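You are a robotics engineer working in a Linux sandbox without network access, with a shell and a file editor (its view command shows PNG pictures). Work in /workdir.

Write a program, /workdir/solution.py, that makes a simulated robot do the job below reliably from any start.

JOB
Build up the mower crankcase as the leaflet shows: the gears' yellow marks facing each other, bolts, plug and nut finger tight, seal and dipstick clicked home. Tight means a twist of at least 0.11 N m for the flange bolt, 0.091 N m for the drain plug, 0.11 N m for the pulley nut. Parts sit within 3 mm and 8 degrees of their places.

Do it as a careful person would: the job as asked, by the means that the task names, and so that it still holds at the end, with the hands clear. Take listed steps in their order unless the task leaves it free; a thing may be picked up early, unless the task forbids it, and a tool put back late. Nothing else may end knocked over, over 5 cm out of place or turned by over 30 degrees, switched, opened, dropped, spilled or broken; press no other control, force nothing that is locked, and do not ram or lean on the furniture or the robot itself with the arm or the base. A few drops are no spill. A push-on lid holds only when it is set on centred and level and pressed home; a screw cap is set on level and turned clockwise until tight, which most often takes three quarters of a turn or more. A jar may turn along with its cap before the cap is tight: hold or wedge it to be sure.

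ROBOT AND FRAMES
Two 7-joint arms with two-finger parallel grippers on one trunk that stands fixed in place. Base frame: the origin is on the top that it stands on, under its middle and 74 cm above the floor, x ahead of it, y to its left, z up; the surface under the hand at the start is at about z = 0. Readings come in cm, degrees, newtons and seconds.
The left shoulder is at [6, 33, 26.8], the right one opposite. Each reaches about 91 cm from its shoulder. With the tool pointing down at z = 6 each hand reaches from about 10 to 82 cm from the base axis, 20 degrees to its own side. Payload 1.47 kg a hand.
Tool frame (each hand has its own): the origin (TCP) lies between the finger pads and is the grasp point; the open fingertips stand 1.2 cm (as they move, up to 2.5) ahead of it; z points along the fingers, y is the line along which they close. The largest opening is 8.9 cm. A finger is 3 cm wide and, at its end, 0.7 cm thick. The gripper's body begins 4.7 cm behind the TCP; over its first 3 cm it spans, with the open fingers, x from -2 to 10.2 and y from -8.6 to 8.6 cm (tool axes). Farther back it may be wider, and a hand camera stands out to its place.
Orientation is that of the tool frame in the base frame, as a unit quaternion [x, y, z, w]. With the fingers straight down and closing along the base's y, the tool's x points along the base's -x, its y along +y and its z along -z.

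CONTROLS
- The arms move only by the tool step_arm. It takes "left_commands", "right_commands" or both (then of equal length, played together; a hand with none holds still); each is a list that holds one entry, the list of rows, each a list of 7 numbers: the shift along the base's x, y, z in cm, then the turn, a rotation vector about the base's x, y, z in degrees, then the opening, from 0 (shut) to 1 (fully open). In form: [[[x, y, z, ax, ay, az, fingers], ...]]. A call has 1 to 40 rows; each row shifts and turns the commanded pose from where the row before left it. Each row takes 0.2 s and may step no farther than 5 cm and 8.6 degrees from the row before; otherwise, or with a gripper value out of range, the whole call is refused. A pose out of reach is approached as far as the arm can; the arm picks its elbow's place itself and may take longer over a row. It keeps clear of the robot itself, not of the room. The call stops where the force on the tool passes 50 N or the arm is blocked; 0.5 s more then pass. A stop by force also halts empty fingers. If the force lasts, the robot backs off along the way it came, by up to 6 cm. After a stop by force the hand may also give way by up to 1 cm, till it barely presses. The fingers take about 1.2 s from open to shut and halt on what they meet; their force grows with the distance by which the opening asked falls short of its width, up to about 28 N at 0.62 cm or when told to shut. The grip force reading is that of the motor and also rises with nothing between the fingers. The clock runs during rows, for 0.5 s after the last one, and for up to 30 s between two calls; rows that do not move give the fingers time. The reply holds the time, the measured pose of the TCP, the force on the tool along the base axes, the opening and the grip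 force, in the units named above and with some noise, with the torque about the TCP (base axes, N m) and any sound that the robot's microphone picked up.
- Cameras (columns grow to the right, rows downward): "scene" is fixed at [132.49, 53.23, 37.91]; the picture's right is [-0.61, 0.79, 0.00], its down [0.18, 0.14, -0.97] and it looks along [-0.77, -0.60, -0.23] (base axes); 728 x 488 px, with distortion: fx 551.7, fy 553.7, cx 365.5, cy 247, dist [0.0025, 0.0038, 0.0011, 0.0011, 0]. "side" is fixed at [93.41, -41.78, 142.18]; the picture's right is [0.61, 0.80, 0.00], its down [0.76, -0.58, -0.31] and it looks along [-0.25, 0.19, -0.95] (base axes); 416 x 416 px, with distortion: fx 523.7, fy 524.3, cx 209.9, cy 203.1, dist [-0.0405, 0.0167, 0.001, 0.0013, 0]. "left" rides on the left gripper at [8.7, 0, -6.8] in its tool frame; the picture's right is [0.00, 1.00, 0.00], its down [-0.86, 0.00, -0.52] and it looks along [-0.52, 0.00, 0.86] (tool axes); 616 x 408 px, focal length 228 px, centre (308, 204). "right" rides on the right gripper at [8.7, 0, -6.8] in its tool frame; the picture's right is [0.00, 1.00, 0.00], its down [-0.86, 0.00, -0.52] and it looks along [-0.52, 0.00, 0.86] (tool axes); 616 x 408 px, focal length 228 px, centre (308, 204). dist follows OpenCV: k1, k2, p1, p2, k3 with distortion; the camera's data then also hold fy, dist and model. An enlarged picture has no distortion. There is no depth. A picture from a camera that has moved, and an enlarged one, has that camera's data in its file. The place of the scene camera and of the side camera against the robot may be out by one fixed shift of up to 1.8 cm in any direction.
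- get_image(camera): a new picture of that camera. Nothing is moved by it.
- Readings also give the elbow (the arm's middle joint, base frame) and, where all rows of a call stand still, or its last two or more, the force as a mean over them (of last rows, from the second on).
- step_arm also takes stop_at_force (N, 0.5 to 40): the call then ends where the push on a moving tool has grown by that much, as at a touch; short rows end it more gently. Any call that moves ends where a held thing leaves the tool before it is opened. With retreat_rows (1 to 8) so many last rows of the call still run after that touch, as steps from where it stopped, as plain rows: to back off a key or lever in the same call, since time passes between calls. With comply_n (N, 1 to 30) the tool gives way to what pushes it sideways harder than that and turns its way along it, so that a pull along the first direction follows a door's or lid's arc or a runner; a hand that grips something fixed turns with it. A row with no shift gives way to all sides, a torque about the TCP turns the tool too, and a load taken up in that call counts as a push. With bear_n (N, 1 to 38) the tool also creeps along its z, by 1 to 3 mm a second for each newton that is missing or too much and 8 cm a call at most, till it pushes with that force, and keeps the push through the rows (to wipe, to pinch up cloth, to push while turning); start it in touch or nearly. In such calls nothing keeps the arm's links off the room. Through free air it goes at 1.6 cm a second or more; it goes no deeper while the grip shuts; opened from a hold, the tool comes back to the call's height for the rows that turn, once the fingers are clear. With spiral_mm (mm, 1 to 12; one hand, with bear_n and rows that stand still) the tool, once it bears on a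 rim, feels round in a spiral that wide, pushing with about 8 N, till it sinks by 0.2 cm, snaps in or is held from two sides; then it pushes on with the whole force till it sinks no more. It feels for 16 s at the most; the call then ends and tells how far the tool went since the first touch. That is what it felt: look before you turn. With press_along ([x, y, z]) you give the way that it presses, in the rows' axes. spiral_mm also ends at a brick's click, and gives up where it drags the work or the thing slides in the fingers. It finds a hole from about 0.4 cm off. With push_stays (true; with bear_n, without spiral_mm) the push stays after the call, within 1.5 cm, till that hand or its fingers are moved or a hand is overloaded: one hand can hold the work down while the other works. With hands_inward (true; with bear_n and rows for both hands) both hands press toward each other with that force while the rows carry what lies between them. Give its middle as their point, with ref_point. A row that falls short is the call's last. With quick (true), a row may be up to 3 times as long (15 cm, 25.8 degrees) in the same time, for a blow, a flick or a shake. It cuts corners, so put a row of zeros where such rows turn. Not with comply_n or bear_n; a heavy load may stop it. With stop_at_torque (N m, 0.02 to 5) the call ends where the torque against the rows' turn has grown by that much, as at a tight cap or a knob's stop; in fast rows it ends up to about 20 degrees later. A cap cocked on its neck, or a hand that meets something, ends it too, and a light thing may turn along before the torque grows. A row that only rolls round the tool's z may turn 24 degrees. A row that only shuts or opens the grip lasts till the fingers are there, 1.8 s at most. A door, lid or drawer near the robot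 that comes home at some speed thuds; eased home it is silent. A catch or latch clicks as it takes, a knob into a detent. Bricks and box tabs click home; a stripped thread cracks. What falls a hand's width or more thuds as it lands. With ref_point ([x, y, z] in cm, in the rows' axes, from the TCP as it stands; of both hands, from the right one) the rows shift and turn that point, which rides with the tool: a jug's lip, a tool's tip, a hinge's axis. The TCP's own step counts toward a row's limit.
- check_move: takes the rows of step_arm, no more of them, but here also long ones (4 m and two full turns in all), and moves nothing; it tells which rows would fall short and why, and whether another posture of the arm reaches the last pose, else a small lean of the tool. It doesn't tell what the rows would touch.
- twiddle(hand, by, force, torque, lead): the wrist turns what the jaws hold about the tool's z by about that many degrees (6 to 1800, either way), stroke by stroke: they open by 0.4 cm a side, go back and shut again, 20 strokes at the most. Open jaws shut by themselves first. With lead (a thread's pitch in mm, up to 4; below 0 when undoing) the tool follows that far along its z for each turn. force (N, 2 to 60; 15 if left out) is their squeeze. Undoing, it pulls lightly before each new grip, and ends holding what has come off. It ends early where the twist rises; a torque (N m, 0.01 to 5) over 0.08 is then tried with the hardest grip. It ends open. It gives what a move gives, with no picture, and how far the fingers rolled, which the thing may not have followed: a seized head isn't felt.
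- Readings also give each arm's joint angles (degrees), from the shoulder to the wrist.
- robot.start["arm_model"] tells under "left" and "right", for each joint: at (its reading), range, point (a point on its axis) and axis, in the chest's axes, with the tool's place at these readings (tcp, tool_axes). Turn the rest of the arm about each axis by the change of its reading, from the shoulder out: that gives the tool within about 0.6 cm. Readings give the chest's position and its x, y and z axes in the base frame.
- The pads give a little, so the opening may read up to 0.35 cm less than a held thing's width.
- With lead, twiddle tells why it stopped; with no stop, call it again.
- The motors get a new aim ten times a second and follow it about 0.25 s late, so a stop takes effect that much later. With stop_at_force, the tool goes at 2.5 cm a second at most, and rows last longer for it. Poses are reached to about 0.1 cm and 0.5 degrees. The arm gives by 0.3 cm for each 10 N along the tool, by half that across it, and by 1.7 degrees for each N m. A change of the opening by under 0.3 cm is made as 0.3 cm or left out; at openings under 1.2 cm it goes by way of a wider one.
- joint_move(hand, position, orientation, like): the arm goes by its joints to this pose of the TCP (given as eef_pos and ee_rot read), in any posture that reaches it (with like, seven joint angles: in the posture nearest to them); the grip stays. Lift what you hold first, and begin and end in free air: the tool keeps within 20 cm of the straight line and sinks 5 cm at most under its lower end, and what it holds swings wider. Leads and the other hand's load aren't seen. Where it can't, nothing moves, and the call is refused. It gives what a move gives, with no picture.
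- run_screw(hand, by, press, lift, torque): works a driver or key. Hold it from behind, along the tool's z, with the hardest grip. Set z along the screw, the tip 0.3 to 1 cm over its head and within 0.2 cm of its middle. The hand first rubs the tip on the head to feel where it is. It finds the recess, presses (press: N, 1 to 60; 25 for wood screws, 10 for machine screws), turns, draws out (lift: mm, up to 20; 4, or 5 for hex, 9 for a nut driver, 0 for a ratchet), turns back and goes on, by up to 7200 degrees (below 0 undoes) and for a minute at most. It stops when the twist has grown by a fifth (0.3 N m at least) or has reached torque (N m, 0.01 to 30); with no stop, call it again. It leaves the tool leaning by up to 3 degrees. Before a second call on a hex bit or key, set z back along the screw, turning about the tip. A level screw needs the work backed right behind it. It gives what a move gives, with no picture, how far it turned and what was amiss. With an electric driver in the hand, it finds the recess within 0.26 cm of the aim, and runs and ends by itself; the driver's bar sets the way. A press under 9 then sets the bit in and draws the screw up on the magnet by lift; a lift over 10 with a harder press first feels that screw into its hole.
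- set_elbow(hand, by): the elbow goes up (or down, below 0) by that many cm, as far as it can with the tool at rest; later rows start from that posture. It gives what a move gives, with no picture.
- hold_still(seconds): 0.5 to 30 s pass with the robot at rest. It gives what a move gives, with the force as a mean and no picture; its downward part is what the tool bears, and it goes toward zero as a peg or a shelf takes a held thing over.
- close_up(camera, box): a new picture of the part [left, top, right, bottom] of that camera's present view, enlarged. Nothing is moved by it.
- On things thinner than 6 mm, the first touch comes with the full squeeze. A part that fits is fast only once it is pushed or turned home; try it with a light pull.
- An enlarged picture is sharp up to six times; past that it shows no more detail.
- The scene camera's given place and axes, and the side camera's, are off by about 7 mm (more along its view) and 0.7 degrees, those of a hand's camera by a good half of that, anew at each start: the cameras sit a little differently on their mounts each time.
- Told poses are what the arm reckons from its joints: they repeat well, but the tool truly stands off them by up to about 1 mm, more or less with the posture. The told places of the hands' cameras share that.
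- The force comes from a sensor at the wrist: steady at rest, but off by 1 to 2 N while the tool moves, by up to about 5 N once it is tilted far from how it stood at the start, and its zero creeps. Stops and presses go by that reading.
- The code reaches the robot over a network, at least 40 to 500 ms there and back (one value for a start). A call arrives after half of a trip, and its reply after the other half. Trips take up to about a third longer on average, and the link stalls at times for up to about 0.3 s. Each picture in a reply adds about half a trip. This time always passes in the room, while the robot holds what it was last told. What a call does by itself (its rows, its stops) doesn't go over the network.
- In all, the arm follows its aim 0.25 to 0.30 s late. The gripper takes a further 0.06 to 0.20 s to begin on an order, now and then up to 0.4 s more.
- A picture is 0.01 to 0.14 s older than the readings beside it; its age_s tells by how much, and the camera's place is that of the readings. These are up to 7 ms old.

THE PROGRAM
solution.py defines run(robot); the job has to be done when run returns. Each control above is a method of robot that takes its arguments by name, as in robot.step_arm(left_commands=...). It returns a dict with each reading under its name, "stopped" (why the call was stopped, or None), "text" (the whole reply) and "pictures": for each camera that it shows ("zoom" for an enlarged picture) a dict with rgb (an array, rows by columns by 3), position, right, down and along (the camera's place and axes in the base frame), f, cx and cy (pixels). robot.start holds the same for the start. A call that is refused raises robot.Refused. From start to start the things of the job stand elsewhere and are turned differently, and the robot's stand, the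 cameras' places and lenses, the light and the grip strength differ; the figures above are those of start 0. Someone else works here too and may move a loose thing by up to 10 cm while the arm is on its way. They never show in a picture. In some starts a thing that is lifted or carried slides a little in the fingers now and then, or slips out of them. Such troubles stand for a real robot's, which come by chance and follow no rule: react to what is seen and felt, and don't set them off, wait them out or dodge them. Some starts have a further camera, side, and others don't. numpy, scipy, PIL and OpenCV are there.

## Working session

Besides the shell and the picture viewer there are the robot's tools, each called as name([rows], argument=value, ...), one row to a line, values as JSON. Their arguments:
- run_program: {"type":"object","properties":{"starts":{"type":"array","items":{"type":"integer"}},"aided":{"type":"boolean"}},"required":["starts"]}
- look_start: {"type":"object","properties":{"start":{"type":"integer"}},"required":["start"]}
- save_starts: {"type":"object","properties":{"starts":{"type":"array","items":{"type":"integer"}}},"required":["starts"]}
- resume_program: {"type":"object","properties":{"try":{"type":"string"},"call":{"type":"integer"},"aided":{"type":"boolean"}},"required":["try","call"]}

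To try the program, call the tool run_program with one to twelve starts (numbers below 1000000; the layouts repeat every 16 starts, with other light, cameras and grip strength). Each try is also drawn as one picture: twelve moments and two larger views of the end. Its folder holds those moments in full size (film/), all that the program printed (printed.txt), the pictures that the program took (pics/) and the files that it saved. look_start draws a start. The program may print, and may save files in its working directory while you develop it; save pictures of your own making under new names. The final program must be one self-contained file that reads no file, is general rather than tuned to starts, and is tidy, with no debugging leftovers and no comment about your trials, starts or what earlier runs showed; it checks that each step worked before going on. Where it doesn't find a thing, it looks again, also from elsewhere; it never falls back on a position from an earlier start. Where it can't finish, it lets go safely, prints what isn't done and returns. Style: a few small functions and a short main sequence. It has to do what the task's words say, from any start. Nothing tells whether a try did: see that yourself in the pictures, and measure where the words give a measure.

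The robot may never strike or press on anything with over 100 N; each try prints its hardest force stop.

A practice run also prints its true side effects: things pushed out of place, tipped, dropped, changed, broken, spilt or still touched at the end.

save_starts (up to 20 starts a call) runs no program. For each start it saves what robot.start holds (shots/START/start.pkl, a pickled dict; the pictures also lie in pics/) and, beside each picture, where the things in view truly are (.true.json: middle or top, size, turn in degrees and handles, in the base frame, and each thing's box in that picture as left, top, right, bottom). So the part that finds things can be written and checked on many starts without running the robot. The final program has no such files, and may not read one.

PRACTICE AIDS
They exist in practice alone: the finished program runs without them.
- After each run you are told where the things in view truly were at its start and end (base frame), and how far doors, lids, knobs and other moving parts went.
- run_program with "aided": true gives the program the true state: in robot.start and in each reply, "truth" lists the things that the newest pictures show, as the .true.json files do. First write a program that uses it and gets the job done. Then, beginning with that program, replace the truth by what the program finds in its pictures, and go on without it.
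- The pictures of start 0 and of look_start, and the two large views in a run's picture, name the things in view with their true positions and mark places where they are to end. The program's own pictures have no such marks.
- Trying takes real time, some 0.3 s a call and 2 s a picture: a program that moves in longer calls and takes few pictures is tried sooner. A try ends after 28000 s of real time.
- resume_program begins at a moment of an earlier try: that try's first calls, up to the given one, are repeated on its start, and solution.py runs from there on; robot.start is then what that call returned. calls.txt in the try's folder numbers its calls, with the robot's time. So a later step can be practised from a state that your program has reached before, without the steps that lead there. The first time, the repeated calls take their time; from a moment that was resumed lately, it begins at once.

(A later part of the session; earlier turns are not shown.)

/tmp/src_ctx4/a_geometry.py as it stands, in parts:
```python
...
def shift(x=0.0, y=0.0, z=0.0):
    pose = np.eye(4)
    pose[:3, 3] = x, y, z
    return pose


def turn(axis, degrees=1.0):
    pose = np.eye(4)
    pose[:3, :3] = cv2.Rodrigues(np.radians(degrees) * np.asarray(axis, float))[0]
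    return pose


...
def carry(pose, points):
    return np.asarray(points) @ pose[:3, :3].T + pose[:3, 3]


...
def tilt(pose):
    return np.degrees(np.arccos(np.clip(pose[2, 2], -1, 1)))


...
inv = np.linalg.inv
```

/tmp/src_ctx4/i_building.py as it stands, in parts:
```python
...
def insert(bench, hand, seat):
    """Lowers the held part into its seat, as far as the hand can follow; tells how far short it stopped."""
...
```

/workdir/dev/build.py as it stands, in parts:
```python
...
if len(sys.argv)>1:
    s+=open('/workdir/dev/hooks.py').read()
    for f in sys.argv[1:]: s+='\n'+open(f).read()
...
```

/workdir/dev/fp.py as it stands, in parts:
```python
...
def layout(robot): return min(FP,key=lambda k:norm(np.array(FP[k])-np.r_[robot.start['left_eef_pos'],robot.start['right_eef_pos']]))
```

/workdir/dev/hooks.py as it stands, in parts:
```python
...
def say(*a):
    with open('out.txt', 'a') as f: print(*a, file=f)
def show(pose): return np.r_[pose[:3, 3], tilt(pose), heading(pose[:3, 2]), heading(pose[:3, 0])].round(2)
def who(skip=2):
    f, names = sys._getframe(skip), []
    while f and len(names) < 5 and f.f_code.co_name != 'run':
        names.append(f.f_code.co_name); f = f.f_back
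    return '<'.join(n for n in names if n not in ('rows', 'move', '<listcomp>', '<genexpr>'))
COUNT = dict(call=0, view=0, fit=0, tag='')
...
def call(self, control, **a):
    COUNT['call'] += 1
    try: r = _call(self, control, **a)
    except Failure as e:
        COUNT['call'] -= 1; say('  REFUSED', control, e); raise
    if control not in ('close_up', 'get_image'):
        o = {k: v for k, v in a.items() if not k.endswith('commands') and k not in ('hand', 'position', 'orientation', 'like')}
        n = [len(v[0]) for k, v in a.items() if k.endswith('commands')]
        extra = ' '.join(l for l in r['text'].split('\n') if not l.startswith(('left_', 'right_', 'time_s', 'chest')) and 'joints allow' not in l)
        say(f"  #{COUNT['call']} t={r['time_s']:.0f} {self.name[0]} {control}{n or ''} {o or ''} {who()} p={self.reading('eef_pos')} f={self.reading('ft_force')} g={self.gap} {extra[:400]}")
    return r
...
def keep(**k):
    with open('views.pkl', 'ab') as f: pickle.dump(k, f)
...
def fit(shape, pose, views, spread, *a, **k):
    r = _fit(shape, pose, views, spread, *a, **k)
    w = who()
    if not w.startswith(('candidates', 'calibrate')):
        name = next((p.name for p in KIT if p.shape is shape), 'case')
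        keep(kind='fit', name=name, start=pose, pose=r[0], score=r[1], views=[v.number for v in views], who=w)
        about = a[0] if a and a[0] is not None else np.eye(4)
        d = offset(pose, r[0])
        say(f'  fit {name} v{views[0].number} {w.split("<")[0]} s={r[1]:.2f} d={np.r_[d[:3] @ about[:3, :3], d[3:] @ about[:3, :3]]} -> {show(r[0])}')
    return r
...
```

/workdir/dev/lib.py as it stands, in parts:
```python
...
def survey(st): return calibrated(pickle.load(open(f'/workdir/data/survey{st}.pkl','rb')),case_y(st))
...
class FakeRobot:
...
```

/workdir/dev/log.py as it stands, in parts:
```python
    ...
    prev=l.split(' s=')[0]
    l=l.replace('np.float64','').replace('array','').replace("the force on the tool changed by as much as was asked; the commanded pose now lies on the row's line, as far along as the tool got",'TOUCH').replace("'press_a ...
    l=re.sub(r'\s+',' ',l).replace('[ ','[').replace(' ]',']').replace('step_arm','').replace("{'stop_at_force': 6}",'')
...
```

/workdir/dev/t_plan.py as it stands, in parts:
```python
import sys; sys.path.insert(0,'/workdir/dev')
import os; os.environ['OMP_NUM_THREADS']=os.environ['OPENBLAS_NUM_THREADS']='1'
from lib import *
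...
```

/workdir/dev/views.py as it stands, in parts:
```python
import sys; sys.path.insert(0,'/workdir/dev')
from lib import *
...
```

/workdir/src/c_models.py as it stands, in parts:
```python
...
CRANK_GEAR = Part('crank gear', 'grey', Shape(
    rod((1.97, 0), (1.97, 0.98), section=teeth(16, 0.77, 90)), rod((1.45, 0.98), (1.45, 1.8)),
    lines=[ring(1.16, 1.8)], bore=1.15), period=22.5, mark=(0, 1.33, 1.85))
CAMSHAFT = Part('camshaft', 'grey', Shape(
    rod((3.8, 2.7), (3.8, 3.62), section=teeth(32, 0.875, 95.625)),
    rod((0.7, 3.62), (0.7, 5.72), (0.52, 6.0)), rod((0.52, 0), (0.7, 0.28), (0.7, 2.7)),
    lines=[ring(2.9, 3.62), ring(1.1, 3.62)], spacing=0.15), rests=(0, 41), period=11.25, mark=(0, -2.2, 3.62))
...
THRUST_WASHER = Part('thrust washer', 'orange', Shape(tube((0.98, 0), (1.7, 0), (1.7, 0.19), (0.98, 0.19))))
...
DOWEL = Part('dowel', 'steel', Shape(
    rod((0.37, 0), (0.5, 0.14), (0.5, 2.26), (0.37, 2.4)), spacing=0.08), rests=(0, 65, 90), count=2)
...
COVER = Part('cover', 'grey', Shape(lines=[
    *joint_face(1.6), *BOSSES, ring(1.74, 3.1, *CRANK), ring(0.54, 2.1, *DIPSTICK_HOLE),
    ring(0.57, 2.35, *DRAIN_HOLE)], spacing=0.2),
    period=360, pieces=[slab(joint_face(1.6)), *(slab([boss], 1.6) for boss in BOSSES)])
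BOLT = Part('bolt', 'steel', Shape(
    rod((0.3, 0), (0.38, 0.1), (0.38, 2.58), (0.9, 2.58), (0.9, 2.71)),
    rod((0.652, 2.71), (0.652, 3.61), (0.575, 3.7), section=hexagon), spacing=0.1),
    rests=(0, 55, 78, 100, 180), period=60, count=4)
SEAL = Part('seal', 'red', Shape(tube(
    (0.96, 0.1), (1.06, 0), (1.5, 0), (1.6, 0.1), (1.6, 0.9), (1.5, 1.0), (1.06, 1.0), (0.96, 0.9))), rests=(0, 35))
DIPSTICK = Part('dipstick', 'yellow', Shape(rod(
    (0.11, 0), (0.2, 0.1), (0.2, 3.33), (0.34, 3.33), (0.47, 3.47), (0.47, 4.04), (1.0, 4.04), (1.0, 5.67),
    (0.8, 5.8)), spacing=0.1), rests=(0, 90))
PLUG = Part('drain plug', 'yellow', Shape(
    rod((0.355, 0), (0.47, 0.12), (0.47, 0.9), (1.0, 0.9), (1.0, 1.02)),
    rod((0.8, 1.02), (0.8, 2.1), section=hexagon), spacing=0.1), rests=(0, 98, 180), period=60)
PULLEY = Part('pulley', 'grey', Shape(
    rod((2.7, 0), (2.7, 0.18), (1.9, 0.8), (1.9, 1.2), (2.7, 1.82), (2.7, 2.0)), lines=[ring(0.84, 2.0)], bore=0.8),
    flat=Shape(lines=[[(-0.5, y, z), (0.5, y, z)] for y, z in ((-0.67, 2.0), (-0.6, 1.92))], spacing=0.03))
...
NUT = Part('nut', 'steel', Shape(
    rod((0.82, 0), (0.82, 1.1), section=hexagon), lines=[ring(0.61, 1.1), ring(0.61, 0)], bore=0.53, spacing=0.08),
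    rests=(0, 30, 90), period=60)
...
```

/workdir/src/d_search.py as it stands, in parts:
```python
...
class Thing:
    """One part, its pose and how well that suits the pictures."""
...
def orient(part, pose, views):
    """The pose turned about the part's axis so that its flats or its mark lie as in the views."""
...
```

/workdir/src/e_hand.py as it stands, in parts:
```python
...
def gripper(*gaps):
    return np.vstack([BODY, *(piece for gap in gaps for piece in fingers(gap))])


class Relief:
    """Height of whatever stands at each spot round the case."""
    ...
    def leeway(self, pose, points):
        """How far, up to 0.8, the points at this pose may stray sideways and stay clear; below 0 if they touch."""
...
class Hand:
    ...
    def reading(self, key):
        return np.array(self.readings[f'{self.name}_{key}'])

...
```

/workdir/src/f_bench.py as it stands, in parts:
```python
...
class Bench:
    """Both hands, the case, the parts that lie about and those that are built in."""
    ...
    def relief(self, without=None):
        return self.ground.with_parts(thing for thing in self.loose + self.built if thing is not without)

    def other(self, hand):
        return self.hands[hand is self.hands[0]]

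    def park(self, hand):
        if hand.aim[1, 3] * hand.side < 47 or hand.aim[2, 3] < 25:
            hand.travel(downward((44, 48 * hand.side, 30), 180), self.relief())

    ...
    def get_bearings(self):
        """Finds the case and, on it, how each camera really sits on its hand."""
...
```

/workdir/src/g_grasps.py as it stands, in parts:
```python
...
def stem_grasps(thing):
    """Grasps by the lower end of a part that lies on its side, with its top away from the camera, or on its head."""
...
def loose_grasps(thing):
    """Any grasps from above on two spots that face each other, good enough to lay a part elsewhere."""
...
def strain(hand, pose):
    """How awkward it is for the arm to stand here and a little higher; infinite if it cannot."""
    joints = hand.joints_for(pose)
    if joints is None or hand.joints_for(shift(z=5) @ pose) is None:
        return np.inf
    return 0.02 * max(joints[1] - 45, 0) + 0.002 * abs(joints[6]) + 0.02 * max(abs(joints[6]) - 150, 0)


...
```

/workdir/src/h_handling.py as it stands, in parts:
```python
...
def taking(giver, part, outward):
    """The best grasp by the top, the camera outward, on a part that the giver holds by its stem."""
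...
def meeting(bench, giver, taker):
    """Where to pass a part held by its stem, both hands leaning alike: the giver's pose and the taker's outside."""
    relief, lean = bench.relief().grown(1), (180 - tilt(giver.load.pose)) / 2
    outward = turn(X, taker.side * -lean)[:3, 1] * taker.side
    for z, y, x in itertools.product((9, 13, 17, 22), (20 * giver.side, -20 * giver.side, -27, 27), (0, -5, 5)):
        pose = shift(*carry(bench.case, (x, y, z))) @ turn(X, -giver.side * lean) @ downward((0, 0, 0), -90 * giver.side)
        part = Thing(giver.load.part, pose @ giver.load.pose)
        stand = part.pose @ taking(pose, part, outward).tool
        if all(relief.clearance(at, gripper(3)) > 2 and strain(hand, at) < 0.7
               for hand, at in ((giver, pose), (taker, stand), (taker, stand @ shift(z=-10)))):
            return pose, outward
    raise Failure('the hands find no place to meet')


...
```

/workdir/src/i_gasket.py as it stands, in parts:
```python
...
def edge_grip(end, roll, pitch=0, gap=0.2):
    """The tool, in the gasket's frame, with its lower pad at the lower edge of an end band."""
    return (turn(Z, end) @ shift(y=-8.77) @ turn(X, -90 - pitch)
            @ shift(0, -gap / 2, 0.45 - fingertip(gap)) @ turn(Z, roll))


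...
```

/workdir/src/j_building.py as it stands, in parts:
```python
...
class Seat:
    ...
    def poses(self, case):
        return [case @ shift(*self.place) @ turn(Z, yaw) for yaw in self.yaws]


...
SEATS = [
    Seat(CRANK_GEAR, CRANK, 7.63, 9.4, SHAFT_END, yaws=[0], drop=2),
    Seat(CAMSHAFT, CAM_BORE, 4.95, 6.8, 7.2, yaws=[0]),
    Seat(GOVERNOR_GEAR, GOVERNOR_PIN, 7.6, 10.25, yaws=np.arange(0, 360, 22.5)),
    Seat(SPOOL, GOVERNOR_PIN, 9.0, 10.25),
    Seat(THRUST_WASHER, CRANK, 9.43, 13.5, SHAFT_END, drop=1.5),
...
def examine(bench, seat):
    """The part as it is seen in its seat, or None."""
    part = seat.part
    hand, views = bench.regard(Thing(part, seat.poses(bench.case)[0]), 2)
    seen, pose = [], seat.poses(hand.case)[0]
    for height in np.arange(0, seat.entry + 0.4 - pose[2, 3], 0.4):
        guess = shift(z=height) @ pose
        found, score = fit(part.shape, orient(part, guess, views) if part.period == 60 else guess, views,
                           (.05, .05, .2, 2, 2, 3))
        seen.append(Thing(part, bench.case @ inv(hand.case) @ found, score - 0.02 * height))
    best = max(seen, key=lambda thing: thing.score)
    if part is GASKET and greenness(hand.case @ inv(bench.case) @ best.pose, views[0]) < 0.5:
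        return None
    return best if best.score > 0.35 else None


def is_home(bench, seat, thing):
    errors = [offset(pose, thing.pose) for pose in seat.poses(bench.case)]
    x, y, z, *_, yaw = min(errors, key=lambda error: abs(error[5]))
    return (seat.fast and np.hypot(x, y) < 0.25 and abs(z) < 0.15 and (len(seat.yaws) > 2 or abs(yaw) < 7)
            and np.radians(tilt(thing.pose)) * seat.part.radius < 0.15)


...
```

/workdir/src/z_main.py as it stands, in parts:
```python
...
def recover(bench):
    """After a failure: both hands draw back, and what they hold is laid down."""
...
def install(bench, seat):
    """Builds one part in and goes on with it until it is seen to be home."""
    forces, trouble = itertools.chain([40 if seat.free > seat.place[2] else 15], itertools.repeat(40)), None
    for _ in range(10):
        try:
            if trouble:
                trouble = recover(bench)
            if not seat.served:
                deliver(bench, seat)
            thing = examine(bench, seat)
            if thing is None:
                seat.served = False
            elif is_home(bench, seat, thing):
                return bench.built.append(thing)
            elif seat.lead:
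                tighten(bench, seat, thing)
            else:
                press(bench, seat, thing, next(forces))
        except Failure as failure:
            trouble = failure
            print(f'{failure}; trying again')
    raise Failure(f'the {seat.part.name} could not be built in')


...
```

```bash
cd /workdir && python3 - <<'E'
def sub(f, a, b, n=1):
    s=open(f).read(); assert a in s, (f,a); open(f,'w').write(s.replace(a,b,n))
sub('src/h_handling.py', "for z, y, x in itertools.product((9, 13, 17, 22), (20 * giver.side, -20 * giver.side, -27, 27), (0, -5, 5)):", "for y, z, x in itertools.product(np.array([20, 26, -20, -26]) * giver.side, (9, 12, 15, 18, 22), (0, -5, 5)):")
sub('src/j_building.py', """        seen.append(Thing(part, bench.case @ inv(hand.case) @ found, score - 0.02 * height))""", """        found = orient(part, found, views) if part.mark else found
        seen.append(Thing(part, bench.case @ inv(hand.case) @ found, score - 0.02 * height))""")
sub('src/z_main.py', """            trouble = failure
""", """            trouble, seat.served = True, seat.served and not any(hand.load for hand in bench.hands)
""")
sub('dev/hooks.py', """    except Failure as e:
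        COUNT['call'] -= 1; say('  REFUSED', control, e); raise
""", """    except Failure as e:
        say(f"  #{COUNT['call']} t={self.readings['time_s']:.0f} {self.name[0]} {control} {who()} p={self.reading('eef_pos')} stopped SLIP {e} {'thud' in self.readings['text']}"); raise
    except self.robot.Refused as e:
        COUNT['call'] -= 1; say('  REFUSED', control, e, self.reading('eef_pos'), self.reading('joint angles'), {k: np.round(v, 2).tolist() for k, v in a.items() if k in ('position', 'orientation', 'like')}); raise
""")
sub('dev/hooks.py', "if not w.startswith(('candidates', 'calibrate')):", "if not w.startswith(('candidates', 'calibrate')):")
E
cat > dev/e9.py <<'E'
_examine, _lower, _recover, _press, _lay = examine, lower, recover, press, lay_down
def examine(bench, seat):
    t = _examine(bench, seat)
    say(' EXAMINE', seat.part.name, t and (show(inv(bench.case) @ shift(*-bench.case[:3, :3] @ seat.place) @ t.pose), round(t.score, 2), is_home(bench, seat, t)))
    return t
def lower(hand, seat, lowest):
    say(' LOWER from', show(hand.held), 'to', round(lowest, 2)); r = _lower(hand, seat, lowest); say(' LOWERED', r, show(hand.held)); return r
def press(bench, seat, thing, force):
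    say(' PRESS', force); _press(bench, seat, thing, force); say(' PRESSED', seat.fast)
def lay_down(bench, hand):
    say(' LAY DOWN', hand.load.part.name); return _lay(bench, hand)
_print = print
def print(*a): say('FAIL', *a)
def run(robot):
    say('layout', layout(robot)); b = Bench(robot); bad = []
    try:
        b.get_bearings(); b.survey()
    except Exception:
        say(traceback.format_exc()); _print(traceback.format_exc()[-300:]); return
    for k, seat in enumerate(SEATS):
        say('STEP', k, seat.part.name, 'call', COUNT['call'], 't', b.hands[0].readings['time_s'])
        keep(kind='state', step=k, call=COUNT['call'], case=b.case, hands=[(h.camera, h.case, h.wood, h.aim, h.opening) for h in b.hands],
             things=[[(t.part.name, t.pose, t.score, t.vague) for t in g] for g in (b.loose, b.built)])
        try: install(b, seat)
        except Exception as e:
            say('GAVE UP', traceback.format_exc() if not isinstance(e, Failure) else e); bad.append(k)
            if len(bad) > 3: break
            try: recover(b)
            except Exception: say('FAIL2', traceback.format_exc()); break
    _print('bad', bad, 'last', k)
    for h in b.hands: b.park(h)
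E
sed -n '/class FakeRobot/,$p' dev/lib.py | head -20
cat > /tmp/t.py <<'E'
import sys; sys.path.insert(0,'/workdir/dev')
import os; os.environ['OMP_NUM_THREADS']=os.environ['OPENBLAS_NUM_THREADS']='1'
from lib import *
b=Bench(FakeRobot(17))
for c in (-10,0,10):
    K=shift(49.5,c); b.case=K; b.ground=Relief(K); b.built=[]; b.loose=[]
    for h in b.hands: h.case=K
    seat=SEATS[8]; G=K@shift(-8,-27.5,2.0); R=b.relief(); t=time.process_time()
    for h,end,roll in itertools.product(b.hands,(0,180),(0,180)):
        T=G@edge_grip(end,roll,36,1.0); room=R.leeway(shift(z=.15)@T,gripper(1.0))
        if room>0: print(c,h.name,end,roll,room,round(strain(h,T),2),[round(strain(h,shift(z=1)@p@edge_grip(end,roll)),2) for p in seat.poses(K)],[round(strain(h,shift(z=9.2)@p@edge_grip(end,roll)),2) for p in seat.poses(K)])
    for part,lean in ((BOLT,78),(DOWEL,90),(DIPSTICK,90),(PLUG,180)):
      for giver in b.hands:
        th=Thing(part,shift(50,0,2)@turn(Y,-lean)); gs=sorted(stem_grasps(th),key=lambda g:g.cost); out=[]
        for g in (gs[0],gs[-1]):
            giver.load=Thing(part,inv(g.tool)); t=time.process_time()
            try:
                pose,o=meeting(b,giver,b.other(giver)); out.append((carry(inv(K),pose[:3,3]).round().tolist(),round(180-tilt(pose)),round(taking(pose,Thing(part,pose@giver.load.pose),o).cost,1),round(time.process_time()-t,1)))
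            except Failure as e: out.append('NONE')
        giver.load=None
        print(c,part.name,giver.name,out)
for part,lean in ((BOLT,78),(DOWEL,90),(DIPSTICK,90),(PLUG,98),(NUT,90),(CAMSHAFT,41),(PULLEY,0),(THRUST_WASHER,0),(SEAL,35),(COVER,0),(CRANK_GEAR,0)):
    t=time.process_time(); th=Thing(part,shift(50,-10,2)@turn(Y,-lean)); gs=sorted(loose_grasps(th),key=lambda g:g.cost)
    print(part.name,len(part.points),len(gs),[(show(th.pose@g.tool)[[0,2,5]].round(1).tolist(),round(g.width,2),round(g.cost,2)) for g in gs[:2]],round(time.process_time()-t,1))
E
python3 /tmp/t.py 2>&1 | sed 's/np.float64//g'
```

```text
class FakeRobot:
    def __init__(self,st): self.start=pickle.load(open(f'/workdir/shots/{st%16}/start.pkl','rb'))
    class Refused(Exception): pass
-10 left 0 0 0.8 inf [inf, inf] [inf, inf]
-10 left 0 180 0.8 inf [inf, (0.14)] [inf, (0.12)]
-10 right 0 0 0.8 0.13 [(0.14), inf] [(0.12), inf]
-10 right 0 180 0.8 0.23 [(0.22), inf] [(0.24), inf]
-10 bolt left [([-5.0, 20.0, 15.0], 45, 0.0, 0.1), ([-5.0, 20.0, 18.0], 55, 0.0, 0.1)]
-10 bolt right [([-5.0, -20.0, 15.0], 45, 0.0, 0.1), ([-5.0, -20.0, 18.0], 55, 0.0, 0.1)]
-10 dowel left [([-5.0, 20.0, 15.0], 45, 0.0, 0.1), ([-5.0, 20.0, 18.0], 55, 0.0, 0.2)]
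-10 dowel right [([-5.0, -20.0, 15.0], 45, 0.0, 0.1), ([-5.0, -20.0, 18.0], 55, 0.0, 0.2)]
-10 dipstick left [([-5.0, 20.0, 15.0], 45, 0.0, 0.1), ([-5.0, 20.0, 18.0], 55, 0.0, 0.2)]
-10 dipstick right [([-5.0, -20.0, 15.0], 45, 0.0, 0.1), ([-5.0, -20.0, 18.0], 55, 0.0, 0.2)]
-10 drain plug left ['NONE', 'NONE']
-10 drain plug right ['NONE', 'NONE']
0 left 0 0 0.8 inf [inf, inf] [inf, (0.24)]
0 left 0 180 0.8 inf [inf, (0.14)] [inf, (0.12)]
0 right 0 0 0.8 0.13 [inf, inf] [(0.12), inf]
0 right 0 180 0.8 0.23 [(0.22), inf] [(0.24), inf]
0 bolt left [([-5.0, 20.0, 15.0], 45, 0.0, 0.1), ([-5.0, 20.0, 18.0], 55, 0.0, 0.1)]
0 bolt right [([-5.0, -20.0, 15.0], 45, 0.0, 0.1), ([-5.0, -20.0, 18.0], 55, 0.0, 0.1)]
0 dowel left [([-5.0, 20.0, 15.0], 45, 0.0, 0.1), ([-5.0, 20.0, 18.0], 55, 0.0, 0.2)]
0 dowel right [([-5.0, -20.0, 15.0], 45, 0.0, 0.1), ([-5.0, -20.0, 18.0], 55, 0.0, 0.2)]
0 dipstick left [([-5.0, 20.0, 15.0], 45, 0.0, 0.1), ([-5.0, 20.0, 18.0], 55, 0.0, 0.2)]
0 dipstick right [([-5.0, -20.0, 15.0], 45, 0.0, 0.1), ([-5.0, -20.0, 18.0], 55, 0.0, 0.2)]
0 drain plug left ['NONE', 'NONE']
0 drain plug right ['NONE', 'NONE']
10 left 0 0 0.8 inf [inf, (0.22)] [inf, (0.24)]
10 left 0 180 0.8 inf [inf, (0.14)] [inf, (0.12)]
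10 right 0 0 0.8 0.13 [inf, inf] [inf, inf]
10 right 0 180 0.8 0.23 [(0.22), inf] [(0.24), inf]
10 bolt left [([-5.0, 20.0, 15.0], 45, 0.0, 0.1), ([-5.0, 20.0, 18.0], 55, 0.0, 0.1)]
10 bolt right [([-5.0, -20.0, 15.0], 45, 0.0, 0.1), ([-5.0, -20.0, 18.0], 55, 0.0, 0.1)]
10 dowel left [([-5.0, 20.0, 15.0], 45, 0.0, 0.1), ([-5.0, 20.0, 18.0], 55, 0.0, 0.2)]
10 dowel right [([-5.0, -20.0, 15.0], 45, 0.0, 0.2), ([-5.0, -20.0, 18.0], 55, 0.0, 0.2)]
10 dipstick left [([-5.0, 20.0, 15.0], 45, 0.0, 0.1), ([-5.0, 20.0, 18.0], 55, 0.0, 0.2)]
10 dipstick right [([-5.0, -20.0, 15.0], 45, 0.0, 0.1), ([-5.0, -20.0, 18.0], 55, 0.0, 0.2)]
10 drain plug left ['NONE', 'NONE']
10 drain plug right ['NONE', 'NONE']
bolt 450 140 [([47.2, 4.2, 180.0], (1.76), (0.45)), ([47.2, 4.2, -0.0], (1.76), (0.45))] 0.1
dowel 275 218 [([48.8, 3.2, -0.0], (0.98), (0.25)), ([48.8, 3.2, 180.0], (0.98), (0.25))] 0.1
dipstick 625 179 [([49.1, 3.7, -0.0], (0.37), (0.32)), ([49.1, 3.7, 180.0], (0.37), (0.32))] 0.1
drain plug 275 168 [([49.0, 3.6, -0.0], (1.95), (0.46)), ([49.0, 3.6, 180.0], (1.95), (0.46))] 0.1
nut 100 188 [([49.4, 3.6, -0.0], (1.64), (0.4)), ([49.4, 3.6, 180.0], (1.64), (0.4))] 0.1
camshaft 575 266 [([46.5, 7.9, -0.0], (1.37), (0.47)), ([46.5, 7.9, 180.0], (1.37), (0.47))] 0.1
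pulley 300 840 [([50.0, 4.4, 180.0], (5.4), (0.66)), ([50.0, 4.4, -0.0], (5.4), (0.66))] 0.1
thrust washer 50 1080 [([50.0, 2.8, 180.0], (3.4), (0.46)), ([50.0, 2.8, -0.0], (3.4), (0.46))] 0.1
seal 200 84 [([49.7, 4.3, -0.0], (3.2), (0.7)), ([49.7, 4.3, 180.0], (3.2), (0.7))] 0.1
cover 260 316 [([49.5, 6.0, 180.0], (4.38), (0.72)), ([49.5, 6.0, -0.0], (4.38), (0.72))] 0.1
crank gear 200 696 [([50.0, 5.5, 180.0], (2.9), (0.67)), ([50.0, 5.5, -0.0], (2.9), (0.67))] 0.1
```

```bash
cd /workdir; wc -l src/* dev/*.py; cat src/a_geometry.py
```

```text
    74 src/a_geometry.py
   218 src/b_vision.py
   136 src/c_models.py
   204 src/d_search.py
   276 src/e_hand.py
   129 src/f_bench.py
    98 src/g_grasps.py
   166 src/h_handling.py
    79 src/i_gasket.py
   155 src/j_building.py
    53 src/z_main.py
     6 dev/build.py
    63 dev/core0.py
    28 dev/e1.py
    16 dev/e2.py
    15 dev/e3.py
    34 dev/e4.py
    36 dev/e5.py
    13 dev/e6.py
    52 dev/e7.py
    21 dev/e8.py
    31 dev/e9.py
     2 dev/fp.py
    67 dev/hooks.py
    91 dev/lib.py
    18 dev/log.py
    16 dev/mont.py
    36 dev/t_insp.py
    44 dev/t_inv.py
    19 dev/t_plan.py
    21 dev/util.py
    13 dev/views.py
  2230 total
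"""Builds up the mower crankcase as the leaflet shows.

Every part is found with the hand cameras by fitting a model of its edges, picked with a grasp that
is checked against a height map, measured again in the hand, put in and inspected.
Lengths are in cm, angles in degrees, forces in N. Poses are 4x4 matrices.
"""
import copy
import itertools

import cv2
import numpy as np
from scipy import ndimage, optimize
from scipy.spatial.transform import Rotation

X, Y, Z = np.eye(3)
RANDOM = np.random.default_rng(0)


# ---------------------------------------------------------------- poses

def shift(x=0.0, y=0.0, z=0.0):
    pose = np.eye(4)
    pose[:3, 3] = x, y, z
    return pose


def turn(axis, degrees=1.0):
    pose = np.eye(4)
    pose[:3, :3] = cv2.Rodrigues(np.radians(degrees) * np.asarray(axis, float))[0]
    return pose


def frame(position, axes):
    pose = shift(*position)
    pose[:3, :3] = axes
    return pose


def nudge(pose, step):
    """The pose shifted by step[:3] and turned about its own origin by step[3:], in the outer axes."""
    return frame(pose[:3, 3] + step[:3], turn(step[3:])[:3, :3] @ pose[:3, :3])


def offset(start, end):
    """The step for which nudge(start, step) is end."""
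    spin = Rotation.from_matrix(end[:3, :3] @ start[:3, :3].T).as_rotvec()
    return np.r_[end[:3, 3] - start[:3, 3], np.degrees(spin)]


def carry(pose, points):
    return np.asarray(points) @ pose[:3, :3].T + pose[:3, 3]


def norm(vectors):
    return np.linalg.norm(vectors, axis=-1)


def unit(vectors):
    return vectors / (norm(vectors)[..., None] + 1e-12)


def heading(vector):
    return np.degrees(np.arctan2(vector[1], vector[0]))


def tilt(pose):
    return np.degrees(np.arccos(np.clip(pose[2, 2], -1, 1)))


def wrap(angle, period=360.0):
    return (angle + period / 2) % period - period / 2


inv = np.linalg.inv
```

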